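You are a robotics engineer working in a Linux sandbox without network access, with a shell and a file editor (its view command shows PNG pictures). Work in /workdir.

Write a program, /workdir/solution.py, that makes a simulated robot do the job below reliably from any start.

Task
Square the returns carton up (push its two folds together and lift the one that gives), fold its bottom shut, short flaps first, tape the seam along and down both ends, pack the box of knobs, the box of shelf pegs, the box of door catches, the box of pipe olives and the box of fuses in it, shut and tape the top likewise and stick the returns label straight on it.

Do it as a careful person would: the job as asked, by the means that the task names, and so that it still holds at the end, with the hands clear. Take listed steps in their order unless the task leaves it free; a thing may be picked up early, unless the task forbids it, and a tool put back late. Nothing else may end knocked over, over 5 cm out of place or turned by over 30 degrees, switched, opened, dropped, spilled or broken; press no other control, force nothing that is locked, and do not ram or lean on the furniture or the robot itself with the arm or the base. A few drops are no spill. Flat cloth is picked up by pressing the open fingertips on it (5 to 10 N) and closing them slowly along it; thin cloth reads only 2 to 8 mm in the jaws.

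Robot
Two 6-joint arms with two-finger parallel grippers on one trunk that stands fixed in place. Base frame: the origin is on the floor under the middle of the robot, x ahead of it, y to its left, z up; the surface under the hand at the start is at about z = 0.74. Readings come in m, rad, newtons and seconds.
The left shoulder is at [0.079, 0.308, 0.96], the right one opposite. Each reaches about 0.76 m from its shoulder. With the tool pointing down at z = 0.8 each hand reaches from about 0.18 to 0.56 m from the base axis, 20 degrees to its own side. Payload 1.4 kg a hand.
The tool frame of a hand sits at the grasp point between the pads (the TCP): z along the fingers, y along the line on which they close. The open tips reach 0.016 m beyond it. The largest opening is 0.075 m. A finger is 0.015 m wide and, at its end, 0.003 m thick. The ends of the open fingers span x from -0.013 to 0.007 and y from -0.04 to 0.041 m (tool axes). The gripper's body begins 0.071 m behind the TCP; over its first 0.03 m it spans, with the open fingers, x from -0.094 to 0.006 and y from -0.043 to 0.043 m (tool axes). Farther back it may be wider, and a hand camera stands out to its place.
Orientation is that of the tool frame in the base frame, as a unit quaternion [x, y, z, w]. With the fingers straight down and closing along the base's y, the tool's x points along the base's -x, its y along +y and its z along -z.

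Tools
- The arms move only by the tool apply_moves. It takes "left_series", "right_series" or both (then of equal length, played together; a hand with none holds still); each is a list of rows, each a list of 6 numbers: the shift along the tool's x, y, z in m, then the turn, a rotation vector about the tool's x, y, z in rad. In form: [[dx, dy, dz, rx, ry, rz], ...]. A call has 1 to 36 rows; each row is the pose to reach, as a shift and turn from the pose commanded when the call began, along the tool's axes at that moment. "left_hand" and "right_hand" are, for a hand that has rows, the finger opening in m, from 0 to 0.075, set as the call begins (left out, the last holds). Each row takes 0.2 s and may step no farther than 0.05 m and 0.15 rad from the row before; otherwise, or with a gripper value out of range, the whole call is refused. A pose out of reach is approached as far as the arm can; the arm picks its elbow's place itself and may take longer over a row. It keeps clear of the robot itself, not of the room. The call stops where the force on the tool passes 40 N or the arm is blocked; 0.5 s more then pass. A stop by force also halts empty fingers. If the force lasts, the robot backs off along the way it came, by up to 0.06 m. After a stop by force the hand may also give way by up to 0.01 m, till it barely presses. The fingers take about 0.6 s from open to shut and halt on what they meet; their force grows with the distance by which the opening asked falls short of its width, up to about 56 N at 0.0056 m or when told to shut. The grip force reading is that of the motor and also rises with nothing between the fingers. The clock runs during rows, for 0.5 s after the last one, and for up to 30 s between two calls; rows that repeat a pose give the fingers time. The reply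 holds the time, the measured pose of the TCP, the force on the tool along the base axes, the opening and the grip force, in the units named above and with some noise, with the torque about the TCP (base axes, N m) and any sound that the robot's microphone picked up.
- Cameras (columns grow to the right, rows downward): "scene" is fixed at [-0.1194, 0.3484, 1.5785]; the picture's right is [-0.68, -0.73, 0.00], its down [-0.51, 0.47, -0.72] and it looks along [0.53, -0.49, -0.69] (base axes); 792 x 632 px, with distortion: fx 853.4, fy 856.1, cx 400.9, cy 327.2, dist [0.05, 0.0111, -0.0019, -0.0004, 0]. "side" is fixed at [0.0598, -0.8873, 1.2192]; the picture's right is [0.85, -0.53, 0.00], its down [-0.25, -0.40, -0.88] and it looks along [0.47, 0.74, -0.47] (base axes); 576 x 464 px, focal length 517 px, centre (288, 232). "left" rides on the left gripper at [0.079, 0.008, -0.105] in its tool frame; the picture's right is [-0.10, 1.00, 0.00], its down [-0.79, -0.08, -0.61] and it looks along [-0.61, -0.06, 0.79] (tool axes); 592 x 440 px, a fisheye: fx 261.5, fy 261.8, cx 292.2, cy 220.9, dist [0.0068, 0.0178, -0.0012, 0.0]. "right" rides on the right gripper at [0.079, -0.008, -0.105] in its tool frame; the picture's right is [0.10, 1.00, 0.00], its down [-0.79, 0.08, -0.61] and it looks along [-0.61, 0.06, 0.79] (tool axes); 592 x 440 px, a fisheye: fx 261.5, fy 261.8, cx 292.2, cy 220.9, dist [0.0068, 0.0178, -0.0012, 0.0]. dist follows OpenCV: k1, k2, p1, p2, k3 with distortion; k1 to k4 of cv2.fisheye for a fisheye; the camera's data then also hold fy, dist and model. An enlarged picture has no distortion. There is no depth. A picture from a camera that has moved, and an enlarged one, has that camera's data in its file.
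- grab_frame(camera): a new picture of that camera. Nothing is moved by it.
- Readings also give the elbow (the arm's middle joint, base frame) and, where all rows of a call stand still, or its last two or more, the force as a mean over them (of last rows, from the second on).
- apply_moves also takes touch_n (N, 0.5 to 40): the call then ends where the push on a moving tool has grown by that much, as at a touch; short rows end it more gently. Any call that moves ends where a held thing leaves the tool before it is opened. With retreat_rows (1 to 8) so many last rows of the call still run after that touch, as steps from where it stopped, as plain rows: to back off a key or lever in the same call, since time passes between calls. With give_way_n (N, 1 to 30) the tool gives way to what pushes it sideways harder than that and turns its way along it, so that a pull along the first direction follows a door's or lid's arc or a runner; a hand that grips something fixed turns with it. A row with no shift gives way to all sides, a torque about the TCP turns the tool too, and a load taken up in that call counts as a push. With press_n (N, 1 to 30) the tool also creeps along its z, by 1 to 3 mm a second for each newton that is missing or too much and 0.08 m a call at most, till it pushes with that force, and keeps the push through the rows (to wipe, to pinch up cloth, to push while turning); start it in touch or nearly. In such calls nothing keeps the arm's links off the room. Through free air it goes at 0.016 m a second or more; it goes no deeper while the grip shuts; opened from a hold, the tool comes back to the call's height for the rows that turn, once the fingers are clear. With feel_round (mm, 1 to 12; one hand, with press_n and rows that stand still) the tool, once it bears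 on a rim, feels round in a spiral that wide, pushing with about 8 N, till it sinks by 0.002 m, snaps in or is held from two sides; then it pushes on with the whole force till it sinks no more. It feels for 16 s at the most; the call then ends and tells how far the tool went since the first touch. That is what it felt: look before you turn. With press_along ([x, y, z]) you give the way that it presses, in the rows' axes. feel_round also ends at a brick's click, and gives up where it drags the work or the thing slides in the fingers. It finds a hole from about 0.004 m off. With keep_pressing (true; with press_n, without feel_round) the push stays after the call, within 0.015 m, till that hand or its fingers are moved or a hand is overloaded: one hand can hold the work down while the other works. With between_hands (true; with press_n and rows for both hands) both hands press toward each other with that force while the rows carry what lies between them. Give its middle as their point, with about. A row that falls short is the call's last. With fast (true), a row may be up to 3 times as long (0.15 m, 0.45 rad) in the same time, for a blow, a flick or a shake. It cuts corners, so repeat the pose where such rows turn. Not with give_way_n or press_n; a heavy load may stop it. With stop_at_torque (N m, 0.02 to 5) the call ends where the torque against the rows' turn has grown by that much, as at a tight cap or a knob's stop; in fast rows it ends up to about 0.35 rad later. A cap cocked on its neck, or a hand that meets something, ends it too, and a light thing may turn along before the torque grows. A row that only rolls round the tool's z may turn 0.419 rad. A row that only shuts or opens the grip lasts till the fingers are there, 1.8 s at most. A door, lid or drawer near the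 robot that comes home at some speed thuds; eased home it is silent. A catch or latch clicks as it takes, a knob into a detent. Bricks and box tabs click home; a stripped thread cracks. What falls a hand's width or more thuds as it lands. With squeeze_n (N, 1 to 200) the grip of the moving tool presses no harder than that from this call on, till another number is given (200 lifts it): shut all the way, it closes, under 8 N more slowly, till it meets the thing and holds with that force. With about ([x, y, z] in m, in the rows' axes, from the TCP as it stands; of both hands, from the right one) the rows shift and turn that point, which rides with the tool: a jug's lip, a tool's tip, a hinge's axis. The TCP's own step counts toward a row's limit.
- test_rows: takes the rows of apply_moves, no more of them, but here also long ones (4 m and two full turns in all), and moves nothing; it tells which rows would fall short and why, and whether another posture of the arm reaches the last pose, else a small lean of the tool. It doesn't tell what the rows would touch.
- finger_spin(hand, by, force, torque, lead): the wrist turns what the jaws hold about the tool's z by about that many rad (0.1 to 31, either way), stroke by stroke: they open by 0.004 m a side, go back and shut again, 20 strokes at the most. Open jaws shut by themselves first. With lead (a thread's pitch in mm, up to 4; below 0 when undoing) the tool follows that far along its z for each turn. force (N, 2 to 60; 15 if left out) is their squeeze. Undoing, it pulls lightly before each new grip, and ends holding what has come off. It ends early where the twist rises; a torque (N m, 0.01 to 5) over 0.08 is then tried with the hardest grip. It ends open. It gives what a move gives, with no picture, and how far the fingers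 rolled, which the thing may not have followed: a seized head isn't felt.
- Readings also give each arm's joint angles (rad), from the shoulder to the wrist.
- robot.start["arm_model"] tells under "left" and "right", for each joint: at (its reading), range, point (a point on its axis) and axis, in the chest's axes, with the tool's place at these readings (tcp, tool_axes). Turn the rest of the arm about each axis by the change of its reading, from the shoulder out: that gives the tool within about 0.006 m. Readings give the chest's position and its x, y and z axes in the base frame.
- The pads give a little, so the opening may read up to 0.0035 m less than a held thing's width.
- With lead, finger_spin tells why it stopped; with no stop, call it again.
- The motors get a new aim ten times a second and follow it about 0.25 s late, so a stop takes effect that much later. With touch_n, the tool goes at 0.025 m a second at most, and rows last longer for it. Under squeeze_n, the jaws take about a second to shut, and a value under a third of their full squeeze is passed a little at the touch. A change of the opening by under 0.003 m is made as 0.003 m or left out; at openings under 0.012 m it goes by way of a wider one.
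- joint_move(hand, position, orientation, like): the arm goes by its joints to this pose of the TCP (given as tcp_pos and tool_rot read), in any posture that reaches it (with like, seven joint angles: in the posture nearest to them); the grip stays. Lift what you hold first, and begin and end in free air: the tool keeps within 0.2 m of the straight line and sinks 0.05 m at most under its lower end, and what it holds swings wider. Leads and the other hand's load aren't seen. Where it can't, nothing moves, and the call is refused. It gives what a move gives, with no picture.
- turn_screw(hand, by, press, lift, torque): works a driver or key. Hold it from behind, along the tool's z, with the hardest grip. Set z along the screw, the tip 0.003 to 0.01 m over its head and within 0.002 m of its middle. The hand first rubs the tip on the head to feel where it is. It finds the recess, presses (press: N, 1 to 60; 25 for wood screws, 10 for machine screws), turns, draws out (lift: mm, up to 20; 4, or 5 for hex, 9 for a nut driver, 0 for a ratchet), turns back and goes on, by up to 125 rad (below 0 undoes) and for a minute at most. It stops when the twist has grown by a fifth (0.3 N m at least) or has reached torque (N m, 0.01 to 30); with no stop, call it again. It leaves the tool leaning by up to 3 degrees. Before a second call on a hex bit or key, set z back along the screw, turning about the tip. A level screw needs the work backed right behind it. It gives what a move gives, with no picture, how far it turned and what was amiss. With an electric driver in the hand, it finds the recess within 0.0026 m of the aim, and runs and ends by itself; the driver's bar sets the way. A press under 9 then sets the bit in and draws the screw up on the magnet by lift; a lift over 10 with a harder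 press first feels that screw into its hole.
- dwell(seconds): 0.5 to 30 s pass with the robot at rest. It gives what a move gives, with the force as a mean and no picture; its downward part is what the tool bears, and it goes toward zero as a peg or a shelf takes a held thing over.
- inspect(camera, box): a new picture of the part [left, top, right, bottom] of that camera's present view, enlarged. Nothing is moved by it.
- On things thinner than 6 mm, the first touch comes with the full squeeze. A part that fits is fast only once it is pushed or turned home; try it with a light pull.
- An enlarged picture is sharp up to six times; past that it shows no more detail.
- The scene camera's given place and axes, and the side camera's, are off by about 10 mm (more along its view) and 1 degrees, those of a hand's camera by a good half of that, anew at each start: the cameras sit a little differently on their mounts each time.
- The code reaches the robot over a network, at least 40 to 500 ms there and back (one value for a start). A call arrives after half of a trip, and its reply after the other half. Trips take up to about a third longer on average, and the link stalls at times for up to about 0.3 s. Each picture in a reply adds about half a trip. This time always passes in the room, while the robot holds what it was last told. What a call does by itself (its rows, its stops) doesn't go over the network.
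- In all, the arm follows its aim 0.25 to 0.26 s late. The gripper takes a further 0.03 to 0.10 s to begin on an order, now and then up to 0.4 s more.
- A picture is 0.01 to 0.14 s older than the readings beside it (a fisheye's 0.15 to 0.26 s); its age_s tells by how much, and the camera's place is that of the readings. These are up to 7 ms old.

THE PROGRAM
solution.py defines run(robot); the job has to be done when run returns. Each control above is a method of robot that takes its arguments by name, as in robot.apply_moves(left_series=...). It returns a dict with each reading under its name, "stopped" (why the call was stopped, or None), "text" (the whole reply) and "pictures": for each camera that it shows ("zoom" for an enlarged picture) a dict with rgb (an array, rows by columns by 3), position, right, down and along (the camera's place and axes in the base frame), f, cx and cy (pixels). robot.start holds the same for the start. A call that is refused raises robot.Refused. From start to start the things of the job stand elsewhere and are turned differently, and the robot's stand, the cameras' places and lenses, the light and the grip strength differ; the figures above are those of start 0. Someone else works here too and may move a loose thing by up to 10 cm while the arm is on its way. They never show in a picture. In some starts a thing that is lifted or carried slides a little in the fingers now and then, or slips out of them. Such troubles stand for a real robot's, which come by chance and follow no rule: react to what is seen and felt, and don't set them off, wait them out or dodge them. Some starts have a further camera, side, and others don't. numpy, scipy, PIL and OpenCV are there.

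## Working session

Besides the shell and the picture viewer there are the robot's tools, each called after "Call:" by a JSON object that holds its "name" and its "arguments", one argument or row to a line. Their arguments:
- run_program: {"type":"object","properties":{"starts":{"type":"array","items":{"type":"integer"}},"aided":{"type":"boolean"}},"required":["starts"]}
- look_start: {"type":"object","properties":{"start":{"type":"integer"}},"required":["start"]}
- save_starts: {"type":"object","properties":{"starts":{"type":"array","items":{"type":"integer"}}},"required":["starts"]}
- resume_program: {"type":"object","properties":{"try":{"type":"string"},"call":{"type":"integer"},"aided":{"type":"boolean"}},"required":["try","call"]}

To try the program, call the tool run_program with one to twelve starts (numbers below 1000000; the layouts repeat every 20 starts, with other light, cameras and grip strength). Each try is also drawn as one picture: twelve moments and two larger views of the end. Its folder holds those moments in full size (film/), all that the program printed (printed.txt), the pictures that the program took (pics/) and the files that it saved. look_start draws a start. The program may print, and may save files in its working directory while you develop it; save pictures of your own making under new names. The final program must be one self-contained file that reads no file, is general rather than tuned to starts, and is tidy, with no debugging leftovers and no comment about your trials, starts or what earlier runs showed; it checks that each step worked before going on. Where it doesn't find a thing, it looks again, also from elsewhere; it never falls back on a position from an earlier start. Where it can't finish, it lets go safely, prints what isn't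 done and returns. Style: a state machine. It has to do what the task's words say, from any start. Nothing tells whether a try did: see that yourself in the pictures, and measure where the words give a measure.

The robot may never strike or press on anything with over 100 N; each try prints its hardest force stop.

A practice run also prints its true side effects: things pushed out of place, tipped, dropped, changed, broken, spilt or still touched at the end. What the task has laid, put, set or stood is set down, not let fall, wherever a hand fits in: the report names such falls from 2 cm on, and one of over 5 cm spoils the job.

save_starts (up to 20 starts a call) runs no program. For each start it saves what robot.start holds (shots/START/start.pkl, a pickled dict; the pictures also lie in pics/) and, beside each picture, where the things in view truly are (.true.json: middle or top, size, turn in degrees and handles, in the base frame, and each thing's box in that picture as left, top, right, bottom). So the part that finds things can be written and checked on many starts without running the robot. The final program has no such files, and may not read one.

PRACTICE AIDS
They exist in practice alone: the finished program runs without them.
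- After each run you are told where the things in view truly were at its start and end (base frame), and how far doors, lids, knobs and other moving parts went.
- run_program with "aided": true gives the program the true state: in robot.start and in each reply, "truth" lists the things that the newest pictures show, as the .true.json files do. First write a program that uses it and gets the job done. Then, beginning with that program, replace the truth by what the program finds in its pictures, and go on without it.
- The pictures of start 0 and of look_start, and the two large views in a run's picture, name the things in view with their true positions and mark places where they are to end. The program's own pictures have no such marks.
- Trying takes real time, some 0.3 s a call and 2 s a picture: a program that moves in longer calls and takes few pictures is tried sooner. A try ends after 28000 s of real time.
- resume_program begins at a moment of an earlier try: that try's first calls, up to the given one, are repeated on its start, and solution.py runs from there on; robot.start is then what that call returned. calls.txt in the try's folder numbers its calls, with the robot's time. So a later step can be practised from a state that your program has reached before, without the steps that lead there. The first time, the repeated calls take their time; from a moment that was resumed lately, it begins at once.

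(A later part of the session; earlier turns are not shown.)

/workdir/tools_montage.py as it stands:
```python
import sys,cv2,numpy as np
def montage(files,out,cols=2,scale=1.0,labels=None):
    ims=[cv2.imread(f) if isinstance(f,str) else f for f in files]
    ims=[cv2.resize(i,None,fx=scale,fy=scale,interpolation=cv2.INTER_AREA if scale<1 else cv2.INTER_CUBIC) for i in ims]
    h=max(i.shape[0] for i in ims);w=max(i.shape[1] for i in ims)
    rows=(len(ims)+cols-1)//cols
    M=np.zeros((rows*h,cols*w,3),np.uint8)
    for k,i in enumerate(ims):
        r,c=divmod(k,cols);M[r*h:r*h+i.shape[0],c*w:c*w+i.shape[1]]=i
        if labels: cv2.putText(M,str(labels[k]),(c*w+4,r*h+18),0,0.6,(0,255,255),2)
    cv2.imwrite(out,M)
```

View /workdir/tmp/a.png

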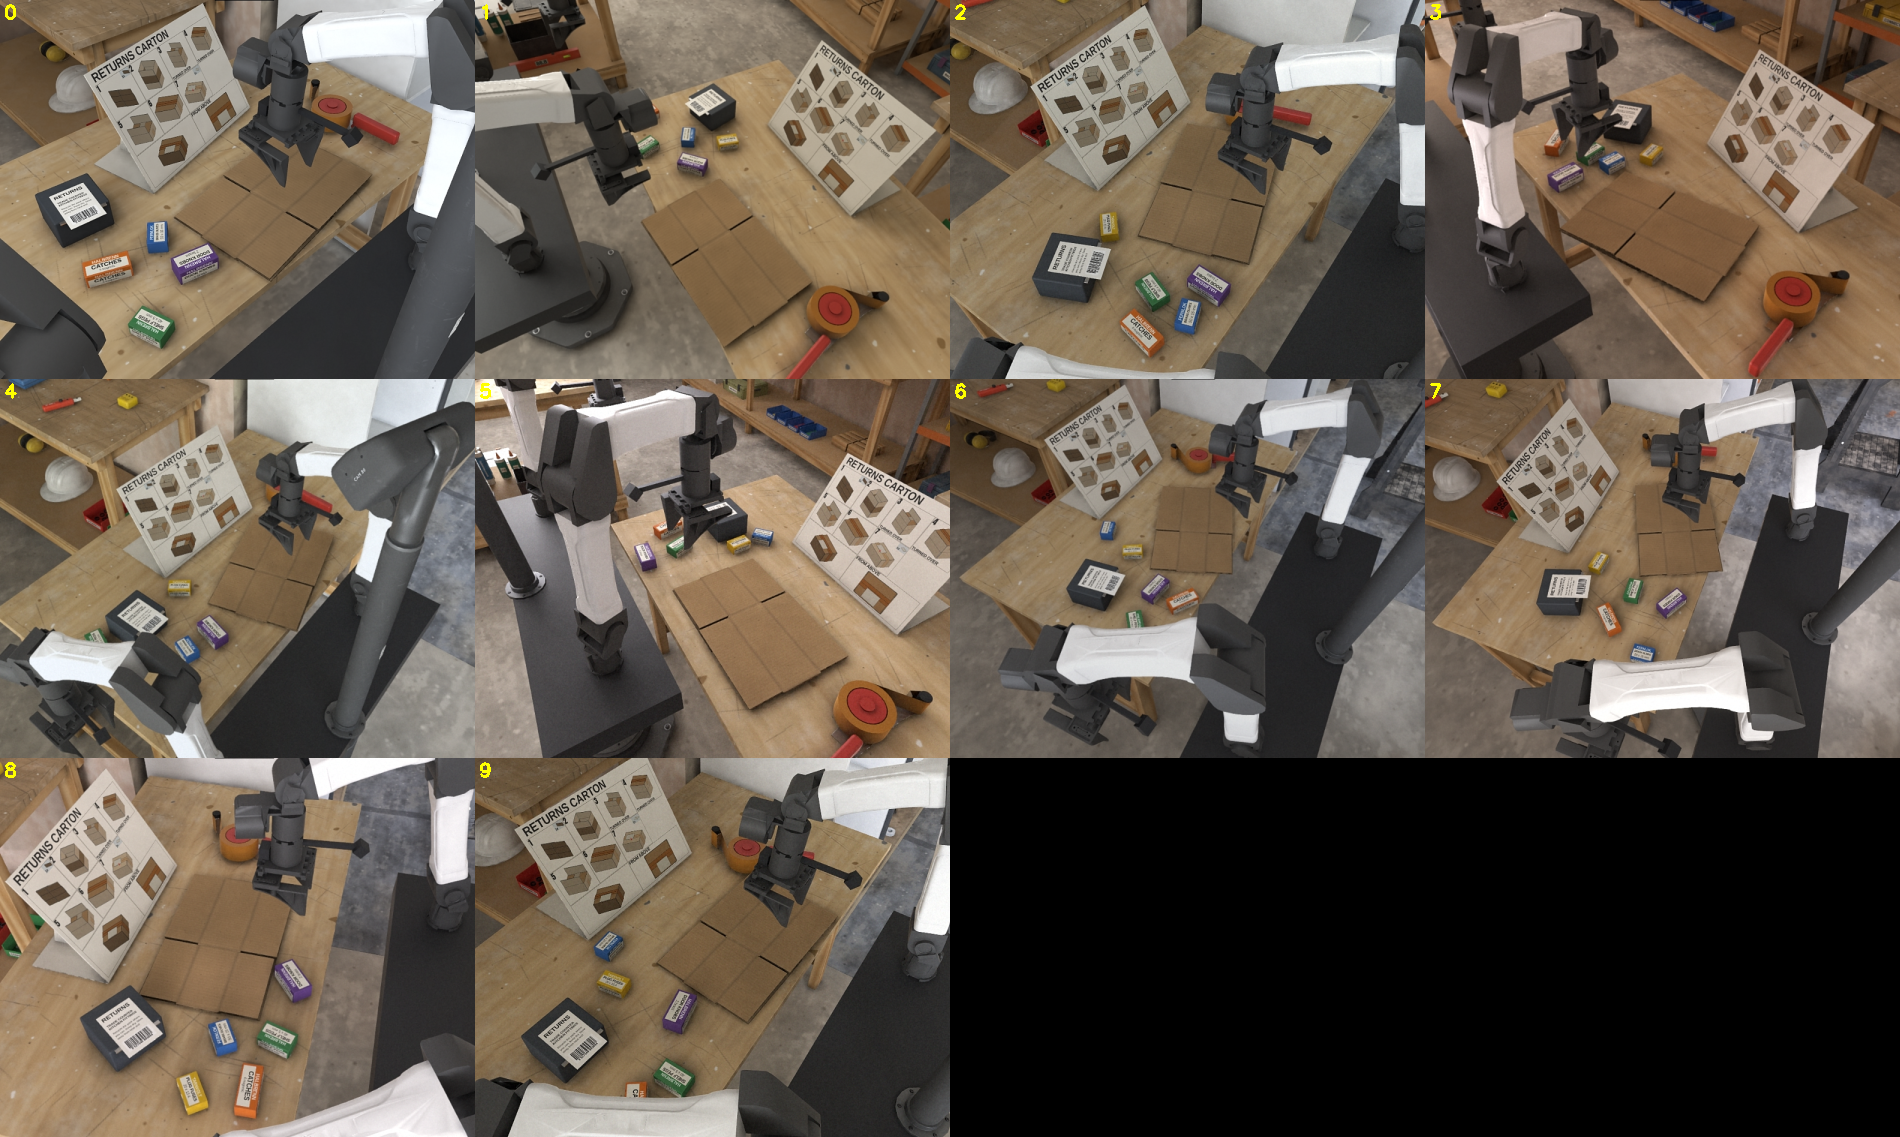

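View /workdir/tmp/b.png

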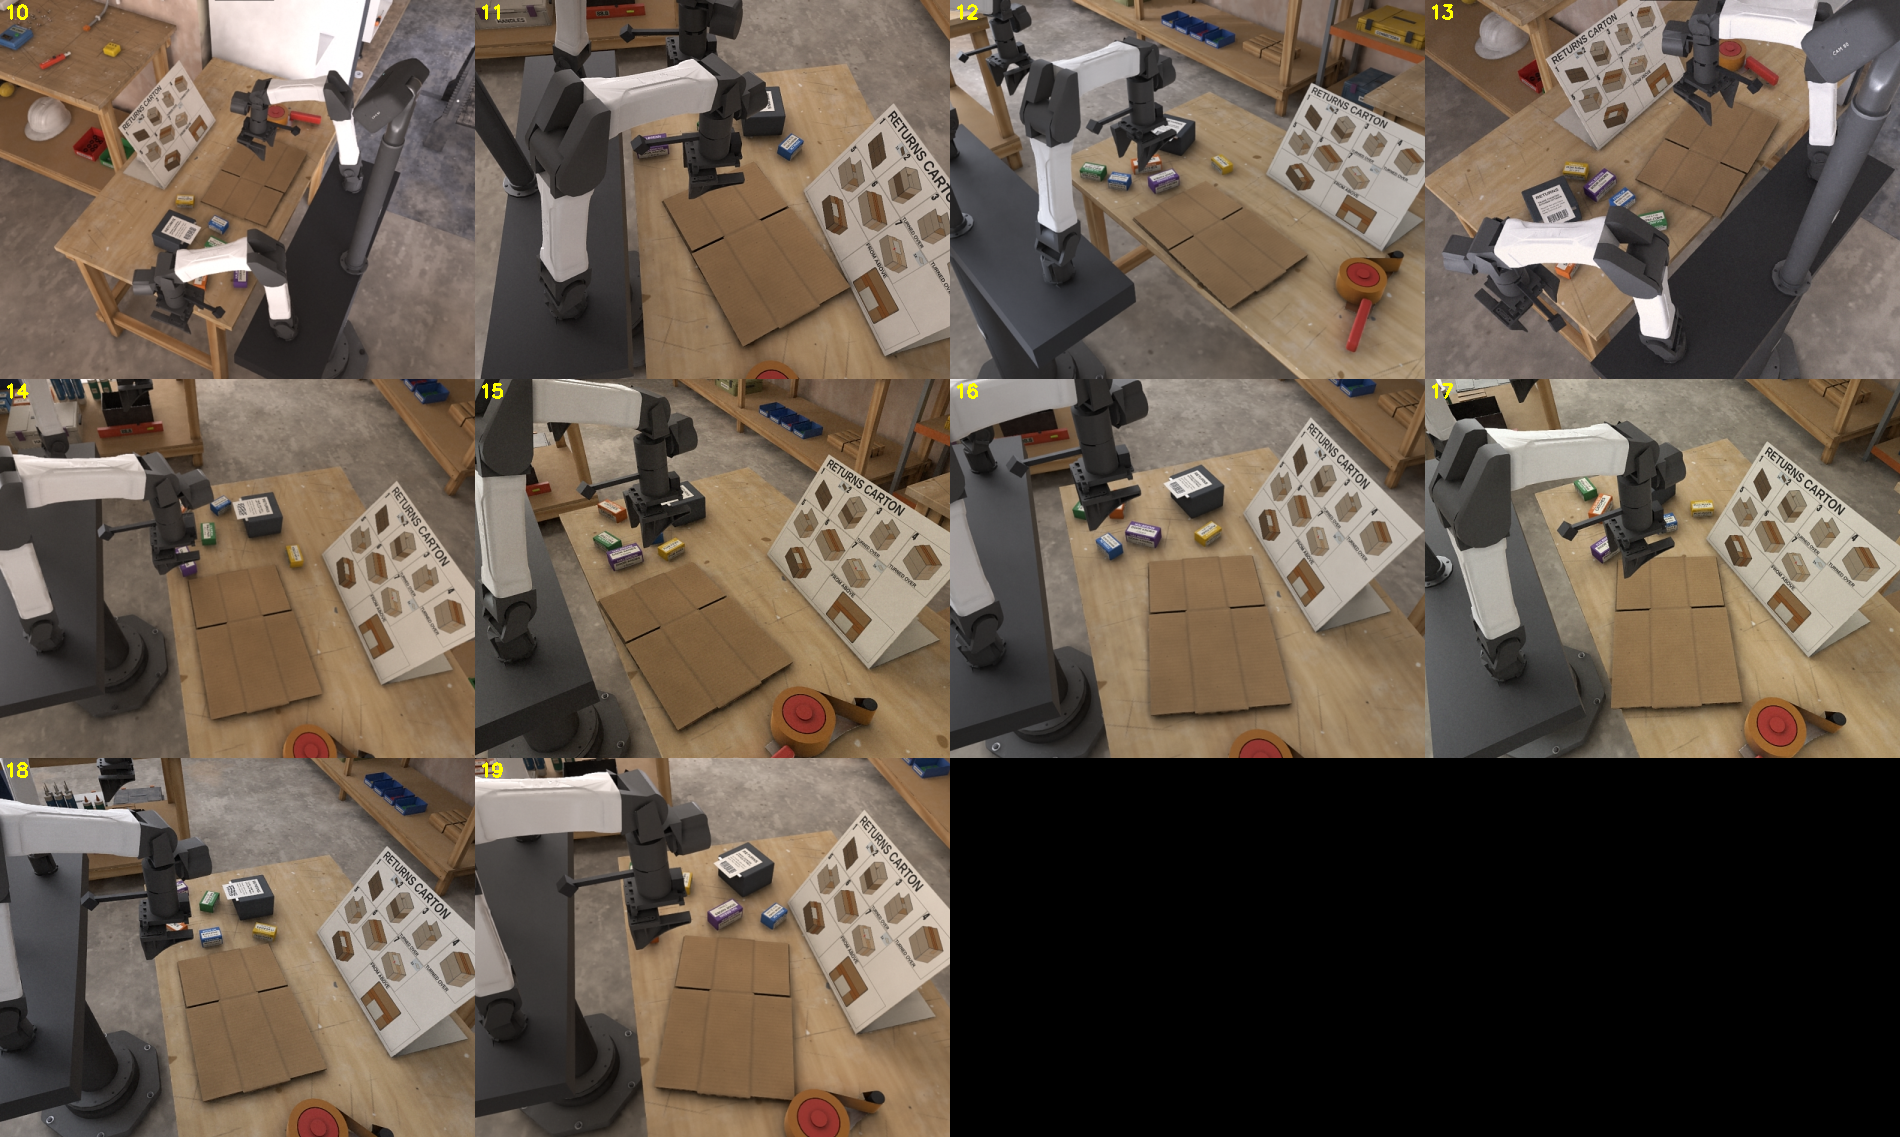

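```bash
cd /workdir; cat > solution.py <<'E'
def run(robot):
    for cam,box in [("scene",[470,70,792,390]),("scene",[480,90,660,240]),("scene",[620,120,792,290]),("scene",[480,200,660,380]),("scene",[520,420,720,632]),("scene",[600,420,720,520]),("scene",[290,150,410,250]),("scene",[220,280,570,510])]:
        r=robot.inspect(camera=cam,box=box)
        print(r['text'], {k:v['rgb'].shape for k,v in r['pictures'].items()})
    print([t['name'] for t in r.get('truth',[])])
    print(dir(robot))
E
```

```text
(no output)
```

Call:
{"name": "run_program", "arguments": {
  "starts": [3],
  "aided": true
}}

```text
start 3: the program ran to its end; ended at 3 s after 8 calls; force stops 0; side effects: none; picture: runs/002_start3/film.png
truly, at the start (base frame, m): returns carton middle [0.408, -0.199, 0.742], turned -70.0 degrees; box of knobs middle [0.345, 0.019, 0.758], turned 7.0 degrees; returns carton inside top [0.367, -0.214, 0.828], turned -70.0 degrees; box of shelf pegs middle [0.455, 0.074, 0.755], turned 13.0 degrees; box of door catches middle [0.402, 0.175, 0.757], turned -140.0 degrees; box of pipe olives middle [0.479, 0.0, 0.756], turned 5.0 degrees; box of fuses middle [0.591, -0.034, 0.754], turned -157.0 degrees; returns label middle [0.589, 0.101, 0.815], turned -53.0 degrees; returns carton left bottom flap middle [0.312, -0.197, 0.749], turned to 0.0 degrees (shut 90.0, open 0.0); returns carton front bottom flap middle [0.32, -0.231, 0.742], turned to 0.0 degrees (shut 90.0, open 0.0); returns carton left wall middle [0.396, -0.166, 0.749], turned to 2.0 degrees (shut 90.0, open 0.0); returns carton left top flap middle [0.481, -0.135, 0.749], turned to 0.0 degrees (shut 90.0, open 0.0); returns carton front top flap middle [0.497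, -0.166, 0.742], turned to 0.0 degrees (shut 90.0, open 0.0); returns carton back bottom flap middle [0.379, -0.391, 0.752], turned to 0.0 degrees (shut 90.0, open 0.0); returns carton back wall middle [0.467, -0.358, 0.752], turned to 178.0 degrees (shut 90.0, open 0.0); returns carton right bottom flap middle [0.395, -0.422, 0.745], turned to -0.0 degrees (shut 90.0, open 0.0)
truly, at the end (base frame, m): returns carton middle [0.408, -0.199, 0.742], turned -70.0 degrees; box of knobs middle [0.345, 0.019, 0.758], turned 7.0 degrees; returns carton inside top [0.367, -0.214, 0.828], turned -70.0 degrees; box of shelf pegs middle [0.455, 0.074, 0.755], turned 13.0 degrees; box of door catches middle [0.402, 0.175, 0.757], turned -140.0 degrees; box of pipe olives middle [0.479, 0.0, 0.756], turned 5.0 degrees; box of fuses middle [0.591, -0.034, 0.754], turned -157.0 degrees; returns label middle [0.589, 0.101, 0.815], turned -53.0 degrees; returns carton left bottom flap middle [0.312, -0.197, 0.749], turned to 0.0 degrees (shut 90.0, open 0.0); returns carton front bottom flap middle [0.32, -0.231, 0.742], turned to 0.0 degrees (shut 90.0, open 0.0); returns carton left wall middle [0.396, -0.166, 0.749], turned to 2.0 degrees (shut 90.0, open 0.0); returns carton left top flap middle [0.481, -0.135, 0.749], turned to 0.0 degrees (shut 90.0, open 0.0); returns carton front top flap middle [0.497, -0.166, 0.742], turned to 0.0 degrees (shut 90.0, open 0.0); returns carton back bottom flap middle [0.379, -0.391, 0.752], turned to 0.0 degrees (shut 90.0, open 0.0); returns carton back wall middle [0.467, -0.358, 0.752], turned to 178.0 degrees (shut 90.0, open 0.0); returns carton right bottom flap middle [0.395, -0.422, 0.745], turned to -0.0 degrees (shut 90.0,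 open 0.0)
truly, parts that move: returns carton left bottom flap turns from 90 (shut) to 0 (open) degrees: 0 at the start, 0 to 0 on the way, 0 at the end; returns carton front bottom flap turns from 90 (shut) to 0 (open) degrees: 0 at the start, 0 to 0 on the way, 0 at the end; returns carton left wall turns from 90 (shut) to 0 (open) degrees: 2 at the start, 2 to 2 on the way, 2 at the end; returns carton left top flap turns from 90 (shut) to 0 (open) degrees: 0 at the start, 0 to 0 on the way, 0 at the end; returns carton front top flap turns from 90 (shut) to 0 (open) degrees: 0 at the start, 0 to 0 on the way, 0 at the end; returns carton back bottom flap turns from 90 (shut) to 0 (open) degrees: 0 at the start, 0 to 0 on the way, 0 at the end; returns carton back wall turns from 90 (shut) to 0 (open) degrees: 178 at the start, 178 to 178 on the way, 178 at the end; returns carton right bottom flap turns from 90 (shut) to 0 (open) degrees: -0 at the start, -0 to -0 on the way, -0 at the end
1.99 times; it has an f, cx and cy of its own {'zoom': (632, 792, 3)}
4.25 times; it has an f, cx and cy of its own {'zoom': (632, 792, 3)}
3.75 times; it has an f, cx and cy of its own {'zoom': (632, 792, 3)}
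3.53 times; it has an f, cx and cy of its own {'zoom': (632, 792, 3)}
3.01 times; it has an f, cx and cy of its own {'zoom': (632, 792, 3)}
6.36 times; it has an f, cx and cy of its own {'zoom': (632, 792, 3)}
6.37 times; it has an f, cx and cy of its own {'zoom': (632, 792, 3)}
2.27 times; it has an f, cx and cy of its own {'zoom': (632, 792, 3)}
['returns carton', 'box of knobs', 'returns carton inside', 'box of shelf pegs', 'box of door catches', 'box of pipe olives', 'box of fuses', 'returns label', 'returns carton left bottom flap', 'returns carton front bottom flap', 'returns carton left wall', 'returns carton left top flap', 'returns carton front top flap', 'returns carton back bottom flap', 'returns carton back wall', 'returns carton right bottom flap']
['Refused', '__class__', '__delattr__', '__dict__', '__dir__', '__doc__', '__eq__', '__firstlineno__', '__format__', '__ge__', '__getattr__', '__getattribute__', '__getstate__', '__gt__', '__hash__', '__init__', '__init_subclass__', '__le__', '__lt__', '__module__', '__ne__', '__new__', '__reduce__', '__reduce_ex__', '__repr__', '__setattr__', '__sizeof__', '__static_attributes__', '__str__', '__subclasshook__', '__weakref__', '_answer', '_n', 'start']
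```

```bash
cd /workdir; ls -R runs/002_start3; cat runs/002_start3/calls.txt; python3 -c "
from tools_montage import *
import glob
f=sorted(glob.glob('runs/002_start3/pics/*zoom*.png'));print(f)
montage(f[:4],'tmp/a.png',2,1.0)
montage(f[4:],'tmp/b.png',2,1.0)
"
```

```text
runs/002_start3:
calls.txt
film
film.png
pics
printed.txt
solution.py

runs/002_start3/film:
00_0s.png
01_0s.png
02_0s.png
03_0s.png
04_0s.png
05_0s.png
06_3s.png
07_3s.png
08_3s.png
09_3s.png
10_3s.png
11_3s.png

runs/002_start3/pics:
000_left.json
000_left.png
000_right.json
000_right.png
000_scene.json
000_scene.png
000_side.json
000_side.png
001_zoom.json
001_zoom.png
002_zoom.json
002_zoom.png
003_zoom.json
003_zoom.png
004_zoom.json
004_zoom.png
005_zoom.json
005_zoom.png
006_zoom.json
006_zoom.png
007_zoom.json
007_zoom.png
008_zoom.json
008_zoom.png
1 0.2 s inspect
2 0.6 s inspect
3 1.0 s inspect
4 1.4 s inspect
5 1.8 s inspect
6 2.2 s inspect
7 2.6 s inspect
8 3.1 s inspect
['runs/002_start3/pics/001_zoom.png', 'runs/002_start3/pics/002_zoom.png', 'runs/002_start3/pics/003_zoom.png', 'runs/002_start3/pics/004_zoom.png', 'runs/002_start3/pics/005_zoom.png', 'runs/002_start3/pics/006_zoom.png', 'runs/002_start3/pics/007_zoom.png', 'runs/002_start3/pics/008_zoom.png']
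```

View /workdir/tmp/a.png

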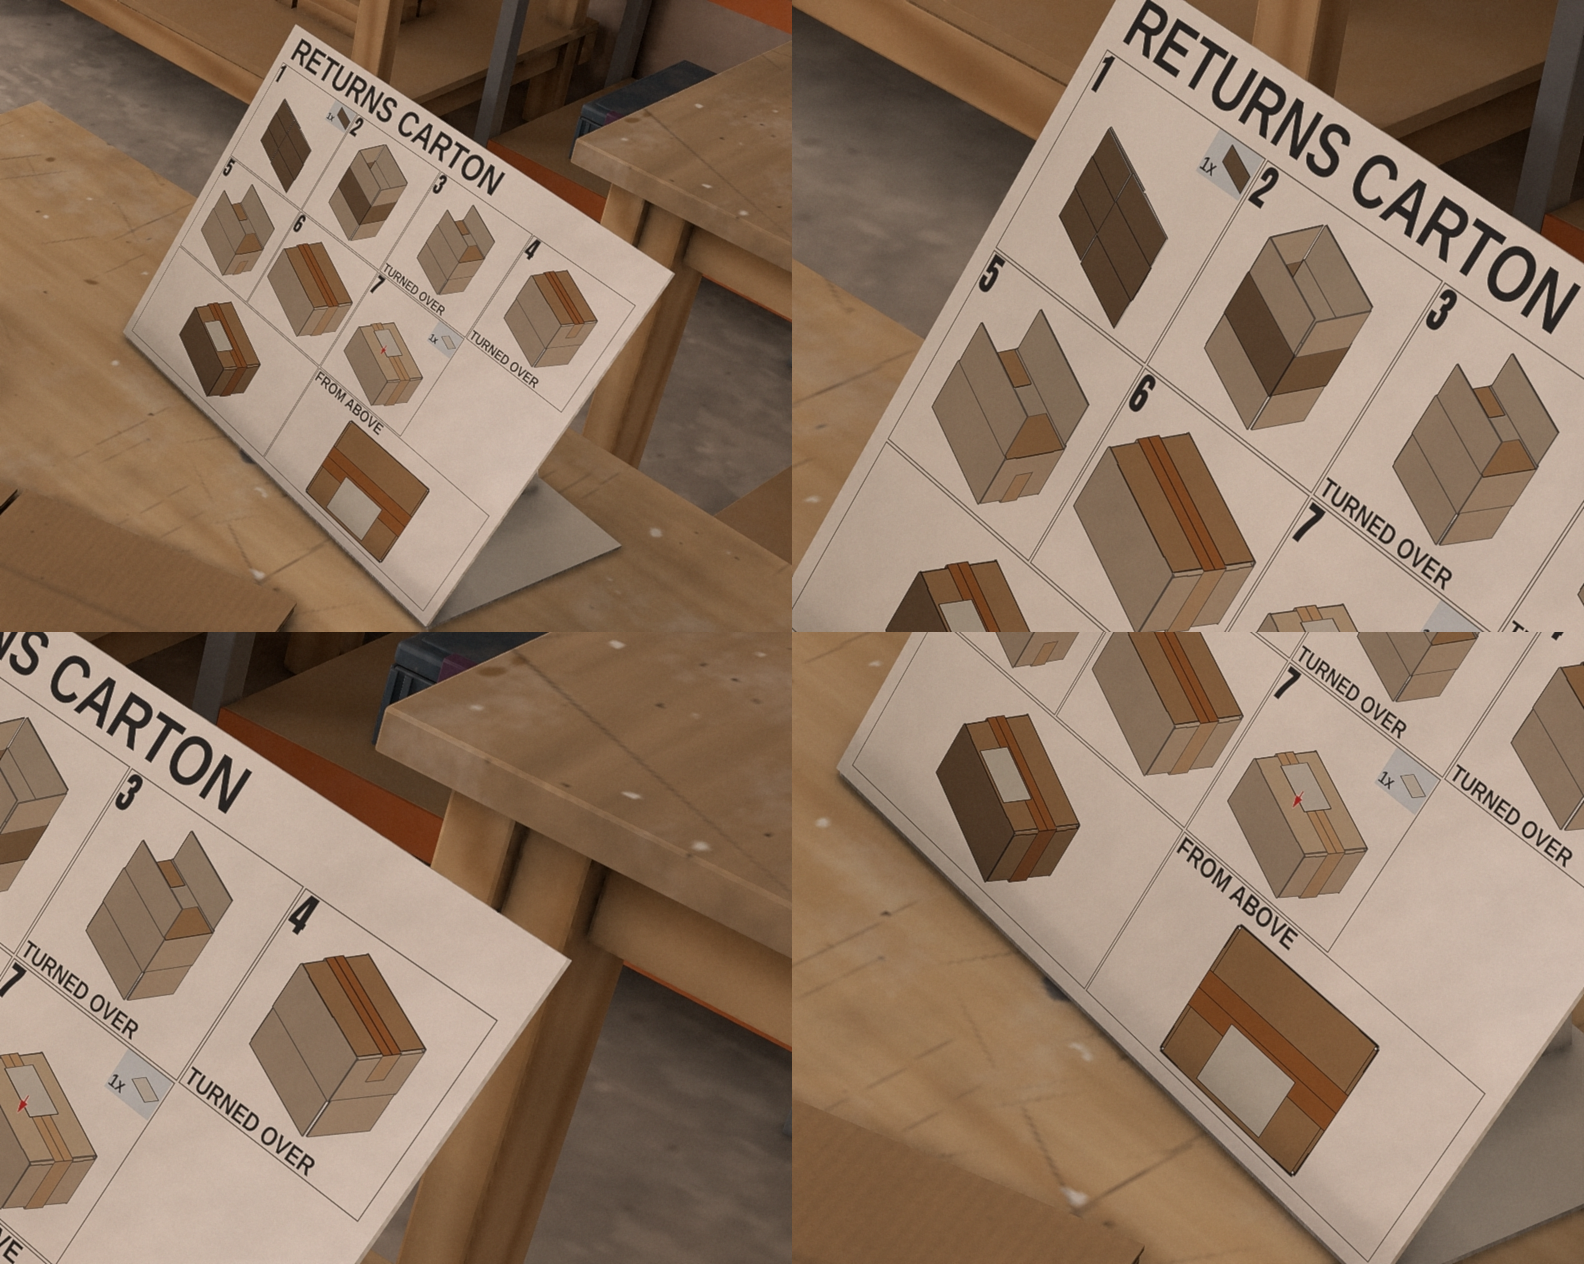

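View /workdir/tmp/b.png

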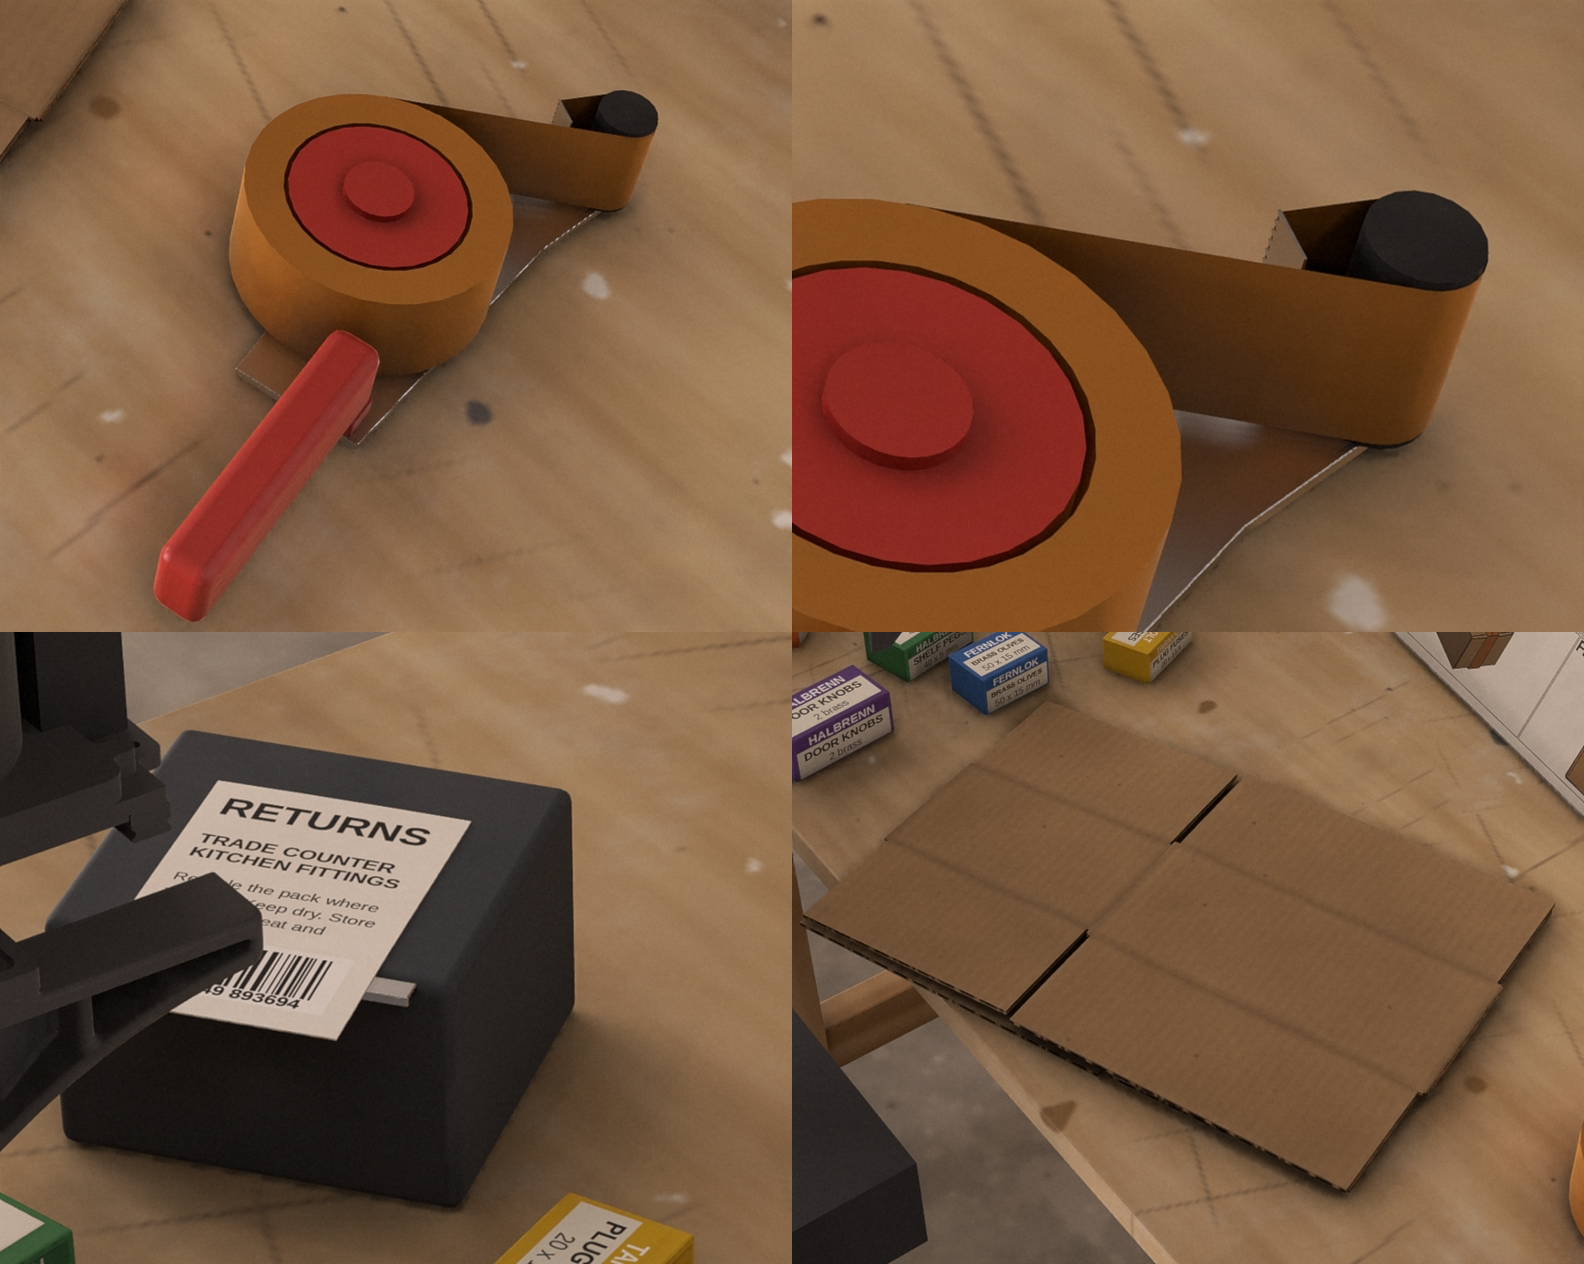

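```bash
cd /workdir; cat > solution.py <<'E'
import os,time,sys
import numpy as np
def run(robot):
    print(os.getcwd(), os.listdir('.'), sys.version, os.cpu_count())
    t=time.time()
    r=robot.apply_moves(right_series=[[0,0,-0.01*i,0,0,0] for i in range(1,6)])
    print(time.time()-t, r['text'], list(r.keys()), list(r['pictures'].keys()))
    t=time.time()
    r=robot.apply_moves(right_series=[[0,0.005*i,0,0,0,0] for i in range(1,37)],right_hand=0.0)
    print(time.time()-t, r['text'], list(r['pictures'].keys()))
    t=time.time()
    r=robot.test_rows(right_series=[[-0.1*i,0,0,0,0,0] for i in range(1,5)])
    print(time.time()-t, r)
    t=time.time()
    r=robot.dwell(seconds=10)
    print(time.time()-t, r['text'], list(r['pictures'].keys()))
    t=time.time()
    r=robot.grab_frame(camera='right')
    print(time.time()-t, r['text'], list(r.keys()),list(r['pictures'].keys()))
    t=time.time()
    r=robot.joint_move(hand='right',position=[0.35,-0.55,1.0],orientation=[0,1,0,0])
    print(time.time()-t, r['text'], list(r['pictures'].keys()))
    t=time.time()
    r=robot.grab_frame(camera='right')
    print(time.time()-t)
    r=robot.inspect(camera='right',box=[200,100,400,260])
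    print(time.time()-t,{k:v for k,v in r['pictures']['zoom'].items() if k!='rgb'},r['pictures']['zoom']['rgb'].shape)
E
```

```text
(no output)
```

Call:
{"name": "run_program", "arguments": {
  "starts": [3]
}}

```text
start 3: the program crashed; ended at 16 s after 6 calls; force stops 0; side effects: none; picture: runs/003_start3/film.png
truly, at the start (base frame, m): returns carton middle [0.408, -0.199, 0.742], turned -70.0 degrees; box of knobs middle [0.345, 0.019, 0.758], turned 7.0 degrees; returns carton inside top [0.367, -0.214, 0.828], turned -70.0 degrees; box of shelf pegs middle [0.455, 0.074, 0.755], turned 13.0 degrees; box of door catches middle [0.402, 0.175, 0.757], turned -140.0 degrees; box of pipe olives middle [0.479, 0.0, 0.756], turned 5.0 degrees; box of fuses middle [0.591, -0.034, 0.754], turned -157.0 degrees; returns label middle [0.589, 0.101, 0.815], turned -53.0 degrees; returns carton left bottom flap middle [0.312, -0.197, 0.749], turned to 0.0 degrees (shut 90.0, open 0.0); returns carton front bottom flap middle [0.32, -0.231, 0.742], turned to 0.0 degrees (shut 90.0, open 0.0); returns carton left wall middle [0.396, -0.166, 0.749], turned to 2.0 degrees (shut 90.0, open 0.0); returns carton left top flap middle [0.481, -0.135, 0.749], turned to 0.0 degrees (shut 90.0, open 0.0); returns carton front top flap middle [0.497, -0.166, 0.742], turned to 0.0 degrees (shut 90.0, open 0.0); returns carton back bottom flap middle [0.379, -0.391, 0.752], turned to 0.0 degrees (shut 90.0, open 0.0); returns carton back wall middle [0.467, -0.358, 0.752], turned to 178.0 degrees (shut 90.0, open 0.0); returns carton right bottom flap middle [0.395, -0.422, 0.745], turned to -0.0 degrees (shut 90.0, open 0.0)
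truly, at the end (base frame, m): returns carton middle [0.408, -0.199, 0.742], turned -70.0 degrees; box of knobs middle [0.345, 0.019, 0.758], turned 7.0 degrees; returns carton inside top [0.367, -0.214, 0.828], turned -70.0 degrees; box of shelf pegs middle [0.455, 0.074, 0.755], turned 13.0 degrees; box of door catches middle [0.402, 0.175, 0.757], turned -140.0 degrees; box of pipe olives middle [0.479, 0.0, 0.756], turned 5.0 degrees; box of fuses middle [0.591, -0.034, 0.754], turned -157.0 degrees; returns label middle [0.589, 0.101, 0.815], turned -53.0 degrees; returns carton left bottom flap middle [0.312, -0.197, 0.749], turned to 0.0 degrees (shut 90.0, open 0.0); returns carton left wall middle [0.396, -0.166, 0.749], turned to 2.0 degrees (shut 90.0, open 0.0); returns carton front bottom flap middle [0.32, -0.231, 0.742], turned to 0.0 degrees (shut 90.0, open 0.0); returns carton left top flap middle [0.481, -0.135, 0.749], turned to 0.0 degrees (shut 90.0, open 0.0); returns carton front top flap middle [0.497, -0.166, 0.742], turned to 0.0 degrees (shut 90.0, open 0.0); returns carton back bottom flap middle [0.379, -0.391, 0.752], turned to 0.0 degrees (shut 90.0, open 0.0); returns carton back wall middle [0.467, -0.358, 0.752], turned to 178.0 degrees (shut 90.0, open 0.0); returns carton right bottom flap middle [0.395, -0.422, 0.745], turned to -0.0 degrees (shut 90.0, open 0.0)
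truly, parts that move: returns carton left bottom flap turns from 90 (shut) to 0 (open) degrees: 0 at the start, 0 to 0 on the way, 0 at the end; returns carton front bottom flap turns from 90 (shut) to 0 (open) degrees: 0 at the start, 0 to 0 on the way, 0 at the end; returns carton left wall turns from 90 (shut) to 0 (open) degrees: 2 at the start, 2 to 2 on the way, 2 at the end; returns carton left top flap turns from 90 (shut) to 0 (open) degrees: 0 at the start, 0 to 0 on the way, 0 at the end; returns carton front top flap turns from 90 (shut) to 0 (open) degrees: 0 at the start, 0 to 0 on the way, 0 at the end; returns carton back bottom flap turns from 90 (shut) to 0 (open) degrees: 0 at the start, 0 to 0 on the way, 0 at the end; returns carton back wall turns from 90 (shut) to 0 (open) degrees: 178 at the start, 178 to 178 on the way, 178 at the end; returns carton right bottom flap turns from 90 (shut) to 0 (open) degrees: -0 at the start, -0 to -0 on the way, -0 at the end
, 1.0, 0.009, 0.006]
right_force: [-1.0, -2.1, -1.4]
right_ft_torque: [0.01, 0.01, 0.0]
right_gripper_width: 0.0
right_gripper_force: 40.1
right_joint angles: [0.557, 0.206, 0.0, 1.388, 1.527, 1.562, 0.553]
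right_elbow: [0.123, -0.261, 1.218]
right hand out of reach, approached as far as the arm can: row 8 (row 8: joint 4 at its end (1 is at the shoulder); short by 0.006 m and 0.0 rad)
right joints allow a turn about the tool's z of: [1.396, -2.793]
chest position: [-0.0002, 0.0001, 0.9599]
chest axes: [[1.0, 0.0, 0.0], [0.0, 1.0, 0.0], [0.0, 0.0, 1.0]] []
0.5340776443481445 {'stopped': None, 'text': 'right hand would fall short: row 1, 2, 3, 4 (row 1: joint 4 at its end (1 is at the shoulder); short by 0.089 m and 0.0 rad; no clear posture reaches the last pose from here)', 'right hand would fall short': 'row 1, 2, 3, 4 (row 1: joint 4 at its end (1 is at the shoulder); short by 0.089 m and 0.0 rad; no clear posture reaches the last pose from here)', 'pictures': {}}
16.53004741668701 time_s: 15.1
left_tcp_pos: [0.2867, 0.4233, 0.9557]
left_tool_rot: [-0.001, 1.0, 0.004, -0.003]
left_force: [0.1, 0.4, 0.0]
left_mean force: [-0.05, -0.02, -0.09]
left_ft_torque: [0.02, -0.01, -0.02]
left_gripper_width: 0.075
left_gripper_force: 0.1
left_joint angles: [-0.422, 0.103, 0.0, 1.815, 1.225, 1.58, -0.419]
left_elbow: [0.103, 0.319, 1.2232]
right_tcp_pos: [0.2919, -0.1266, 1.0322]
right_tool_rot: [-0.002, 1.0, 0.01, 0.007]
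right_force: [-1.6, -0.9, -1.5]
right_mean force: [-1.35, -1.1, -1.21]
right_ft_torque: [-0.01, -0.02, 0.04]
right_gripper_width: 0.0
right_gripper_force: 40.1
right_joint angles: [0.557, 0.208, 0.0, 1.386, 1.527, 1.562, 0.553]
right_elbow: [0.123, -0.261, 1.218]
chest position: [-0.0002, 0.0001, 0.9599]
chest axes: [[1.0, 0.0, 0.0], [0.0, 1.0, 0.0], [0.0, 0.0, 1.0]] []
1.9056496620178223 taken ['stopped', 'text', 'taken', 'pictures'] ['right']
Traceback (most recent call last):
  File "solution.py", line 21, in run
    r=robot.joint_move(hand='right',position=[0.35,-0.55,1.0],orientation=[0,1,0,0])
Refused: it found no way there; nothing moved
```

```bash
cd /workdir; cat runs/003*/printed.txt; cat runs/003*/calls.txt; ls runs/003*/pics
```

```text
/workdir/runs/003_start3 ['.link', 'solution.py', 'printed.txt', 'pics'] 3.13.15 (main, Aug  5 2026, 12:25:43) [GCC 15.3.0] 2
2.9737541675567627 time_s: 1.7
left_tcp_pos: [0.2866, 0.4233, 0.9557]
left_tool_rot: [-0.001, 1.0, 0.004, -0.003]
left_force: [0.2, 0.1, 0.2]
left_ft_torque: [0.03, 0.01, 0.02]
left_gripper_width: 0.075
left_gripper_force: 0.1
left_joint angles: [-0.422, 0.103, 0.0, 1.815, 1.225, 1.58, -0.419]
left_elbow: [0.103, 0.319, 1.2232]
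right_tcp_pos: [0.2915, -0.1603, 1.0319]
right_tool_rot: [0.0, 1.0, 0.005, 0.003]
right_force: [-1.2, -1.3, -2.2]
right_ft_torque: [0.01, -0.01, 0.01]
right_gripper_width: 0.075
right_gripper_force: 0.0
right_joint angles: [0.466, 0.152, 0.0, 1.454, 1.527, 1.562, 0.464]
right_elbow: [0.1128, -0.2729, 1.221]
right hand out of reach, approached as far as the arm can: row 5 (row 5: joint 4 at its end (1 is at the shoulder); short by 0.01 m and 0.0 rad)
right joints allow a turn about the tool's z of: [1.571, -2.618]
chest position: [-0.0002, 0.0001, 0.9599]
chest axes: [[1.0, 0.0, 0.0], [0.0, 1.0, 0.0], [0.0, 0.0, 1.0]] ['stopped', 'text', 'time_s', 'left_tcp_pos', 'left_tool_rot', 'left_force', 'left_ft_torque', 'left_gripper_width', 'left_gripper_force', 'left_joint angles', 'left_elbow', 'right_tcp_pos', 'right_tool_rot', 'right_force', 'right_ft_torque', 'right_gripper_width', 'right_gripper_force', 'right_joint angles', 'right_elbow', 'right hand out of reach, approached as far as the arm can', "right joints allow a turn about the tool's z of", 'chest position', 'chest axes', 'pictures'] []
3.6111972332000732 time_s: 4.1
left_tcp_pos: [0.2866, 0.4233, 0.9557]
left_tool_rot: [-0.001, 1.0, 0.004, -0.003]
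left_force: [0.2, 0.1, -1.2]
left_ft_torque: [-0.02, -0.01, -0.01]
left_gripper_width: 0.075
left_gripper_force: 0.1
left_joint angles: [-0.422, 0.103, 0.0, 1.815, 1.225, 1.58, -0.419]
left_elbow: [0.103, 0.319, 1.2232]
right_tcp_pos: [0.2916, -0.1271, 1.0319]
right_tool_rot: [-0.001, 1.0, 0.009, 0.006]
right_force: [-1.0, -2.1, -1.4]
right_ft_torque: [0.01, 0.01, 0.0]
right_gripper_width: 0.0
right_gripper_force: 40.1
right_joint angles: [0.557, 0.206, 0.0, 1.388, 1.527, 1.562, 0.553]
right_elbow: [0.123, -0.261, 1.218]
right hand out of reach, approached as far as the arm can: row 8 (row 8: joint 4 at its end (1 is at the shoulder); short by 0.006 m and 0.0 rad)
right joints allow a turn about the tool's z of: [1.396, -2.793]
chest position: [-0.0002, 0.0001, 0.9599]
chest axes: [[1.0, 0.0, 0.0], [0.0, 1.0, 0.0], [0.0, 0.0, 1.0]] []
0.5340776443481445 {'stopped': None, 'text': 'right hand would fall short: row 1, 2, 3, 4 (row 1: joint 4 at its end (1 is at the shoulder); short by 0.089 m and 0.0 rad; no clear posture reaches the last pose from here)', 'right hand would fall short': 'row 1, 2, 3, 4 (row 1: joint 4 at its end (1 is at the shoulder); short by 0.089 m and 0.0 rad; no clear posture reaches the last pose from here)', 'pictures': {}}
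16.53004741668701 time_s: 15.1
left_tcp_pos: [0.2867, 0.4233, 0.9557]
left_tool_rot: [-0.001, 1.0, 0.004, -0.003]
left_force: [0.1, 0.4, 0.0]
left_mean force: [-0.05, -0.02, -0.09]
left_ft_torque: [0.02, -0.01, -0.02]
left_gripper_width: 0.075
left_gripper_force: 0.1
left_joint angles: [-0.422, 0.103, 0.0, 1.815, 1.225, 1.58, -0.419]
left_elbow: [0.103, 0.319, 1.2232]
right_tcp_pos: [0.2919, -0.1266, 1.0322]
right_tool_rot: [-0.002, 1.0, 0.01, 0.007]
right_force: [-1.6, -0.9, -1.5]
right_mean force: [-1.35, -1.1, -1.21]
right_ft_torque: [-0.01, -0.02, 0.04]
right_gripper_width: 0.0
right_gripper_force: 40.1
right_joint angles: [0.557, 0.208, 0.0, 1.386, 1.527, 1.562, 0.553]
right_elbow: [0.123, -0.261, 1.218]
chest position: [-0.0002, 0.0001, 0.9599]
chest axes: [[1.0, 0.0, 0.0], [0.0, 1.0, 0.0], [0.0, 0.0, 1.0]] []
1.9056496620178223 taken ['stopped', 'text', 'taken', 'pictures'] ['right']
Traceback (most recent call last):
  File "solution.py", line 21, in run
    r=robot.joint_move(hand='right',position=[0.35,-0.55,1.0],orientation=[0,1,0,0])
Refused: it found no way there; nothing moved
1 1.7 s apply_moves
2 4.1 s apply_moves
3 4.3 s test_rows
4 15.1 s dwell
5 15.4 s grab_frame
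000_left.json
000_left.png
000_right.json
000_right.png
000_scene.json
000_scene.png
000_side.json
000_side.png
006_right.json
006_right.png
```

```bash
cd /workdir; cat > devlib.py <<'E'
import numpy as np, cv2, pickle, json, glob, os
from tools_montage import montage
def load_pic(path):
    c=json.load(open(path[:-4]+'.json')); c={k:(np.array(v) if isinstance(v,list) else v) for k,v in c.items()}
    c['rgb']=cv2.imread(path)[:,:,::-1].copy(); return c
def start(i): return pickle.load(open(f'/workdir/shots/{i}/start.pkl','rb'))
def truth(i):
    T={}
    for f in glob.glob(f'/workdir/shots/{i}/pics/*.true.json'):
        for t in json.load(open(f))['things']: T[t['name']]=t
    return T
def project(c,P):
    P=np.asarray(P,float); d=P-c['position']
    x=d@c['right'];y=d@c['down'];z=d@c['along']
    m=c.get('model');k=c.get('dist')
    if m=='fisheye':
        r=np.hypot(x,y)+1e-12;t=np.arctan2(r,z);t2=t*t
        td=t*(1+t2*(k[0]+t2*(k[1]+t2*(k[2]+t2*k[3]))));a=x/r*td;b=y/r*td
    else:
        z=np.maximum(z,1e-3);a=x/z;b=y/z
        if m=='radial':
            r2=a*a+b*b;s=1+r2*(k[0]+r2*(k[1]+r2*k[4]))
            a,b=a*s+2*k[2]*a*b+k[3]*(r2+2*a*a),b*s+k[2]*(r2+2*b*b)+2*k[3]*a*b
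    return np.stack([c['cx']+c['f']*a,c['cy']+c.get('fy',c['f'])*b],-1)
def ortho(c,z,x0,x1,y0,y1,res=0.001):
    xs=np.arange(x1,x0,-res);ys=np.arange(y1,y0,-res)
    X,Y=np.meshgrid(xs,ys,indexing='ij')
    uv=project(c,np.stack([X,Y,np.full_like(X,z)],-1)).astype(np.float32)
    return cv2.remap(c['rgb'],uv[...,0],uv[...,1],cv2.INTER_CUBIC)
def grid(im,x1,y1,res,step=0.1):
    im=im.copy();h,w=im.shape[:2]
    for k in range(-200,200):
        v=k*step;r=int(round((x1-v)/res));cc=int(round((y1-v)/res))
        if 0<=r<h: im[r,::3]=(0,255,255);cv2.putText(im,f'{v:.2f}',(0,r),0,0.35,(0,255,255))
        if 0<=cc<w: im[::3,cc]=(0,255,255);cv2.putText(im,f'{v:.2f}',(cc,10),0,0.35,(0,255,255))
    return im
E
python3 - <<'E'
from devlib import *
ims=[]
for i in range(20):
    s=start(i);P=s['pictures']
    a=ortho(P['scene'],0.745,0.1,0.95,-0.9,0.45,0.003)
    b=ortho(P['side'],0.745,0.1,0.95,-0.9,0.45,0.003) if 'side' in P else a
    m=(a.sum(2)==0);a[m]=b[m]
    ims.append(grid(a[:,:,::-1],0.95,0.45,0.003,0.2))
    print(i,list(P))
montage(ims,'tmp/a.png',4,1.0,list(range(20)))
E
```

```text
0 ['scene', 'right', 'left', 'side']
1 ['scene', 'right', 'left', 'side']
2 ['scene', 'right', 'left', 'side']
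3 ['scene', 'right', 'left', 'side']
4 ['scene', 'right', 'left', 'side']
5 ['scene', 'right', 'left', 'side']
6 ['scene', 'right', 'left', 'side']
7 ['scene', 'right', 'left', 'side']
8 ['scene', 'right', 'left', 'side']
9 ['scene', 'right', 'left', 'side']
10 ['scene', 'right', 'left', 'side']
11 ['scene', 'right', 'left', 'side']
12 ['scene', 'right', 'left', 'side']
13 ['scene', 'right', 'left', 'side']
14 ['scene', 'right', 'left', 'side']
15 ['scene', 'right', 'left', 'side']
16 ['scene', 'right', 'left', 'side']
17 ['scene', 'right', 'left', 'side']
18 ['scene', 'right', 'left', 'side']
19 ['scene', 'right', 'left', 'side']
```

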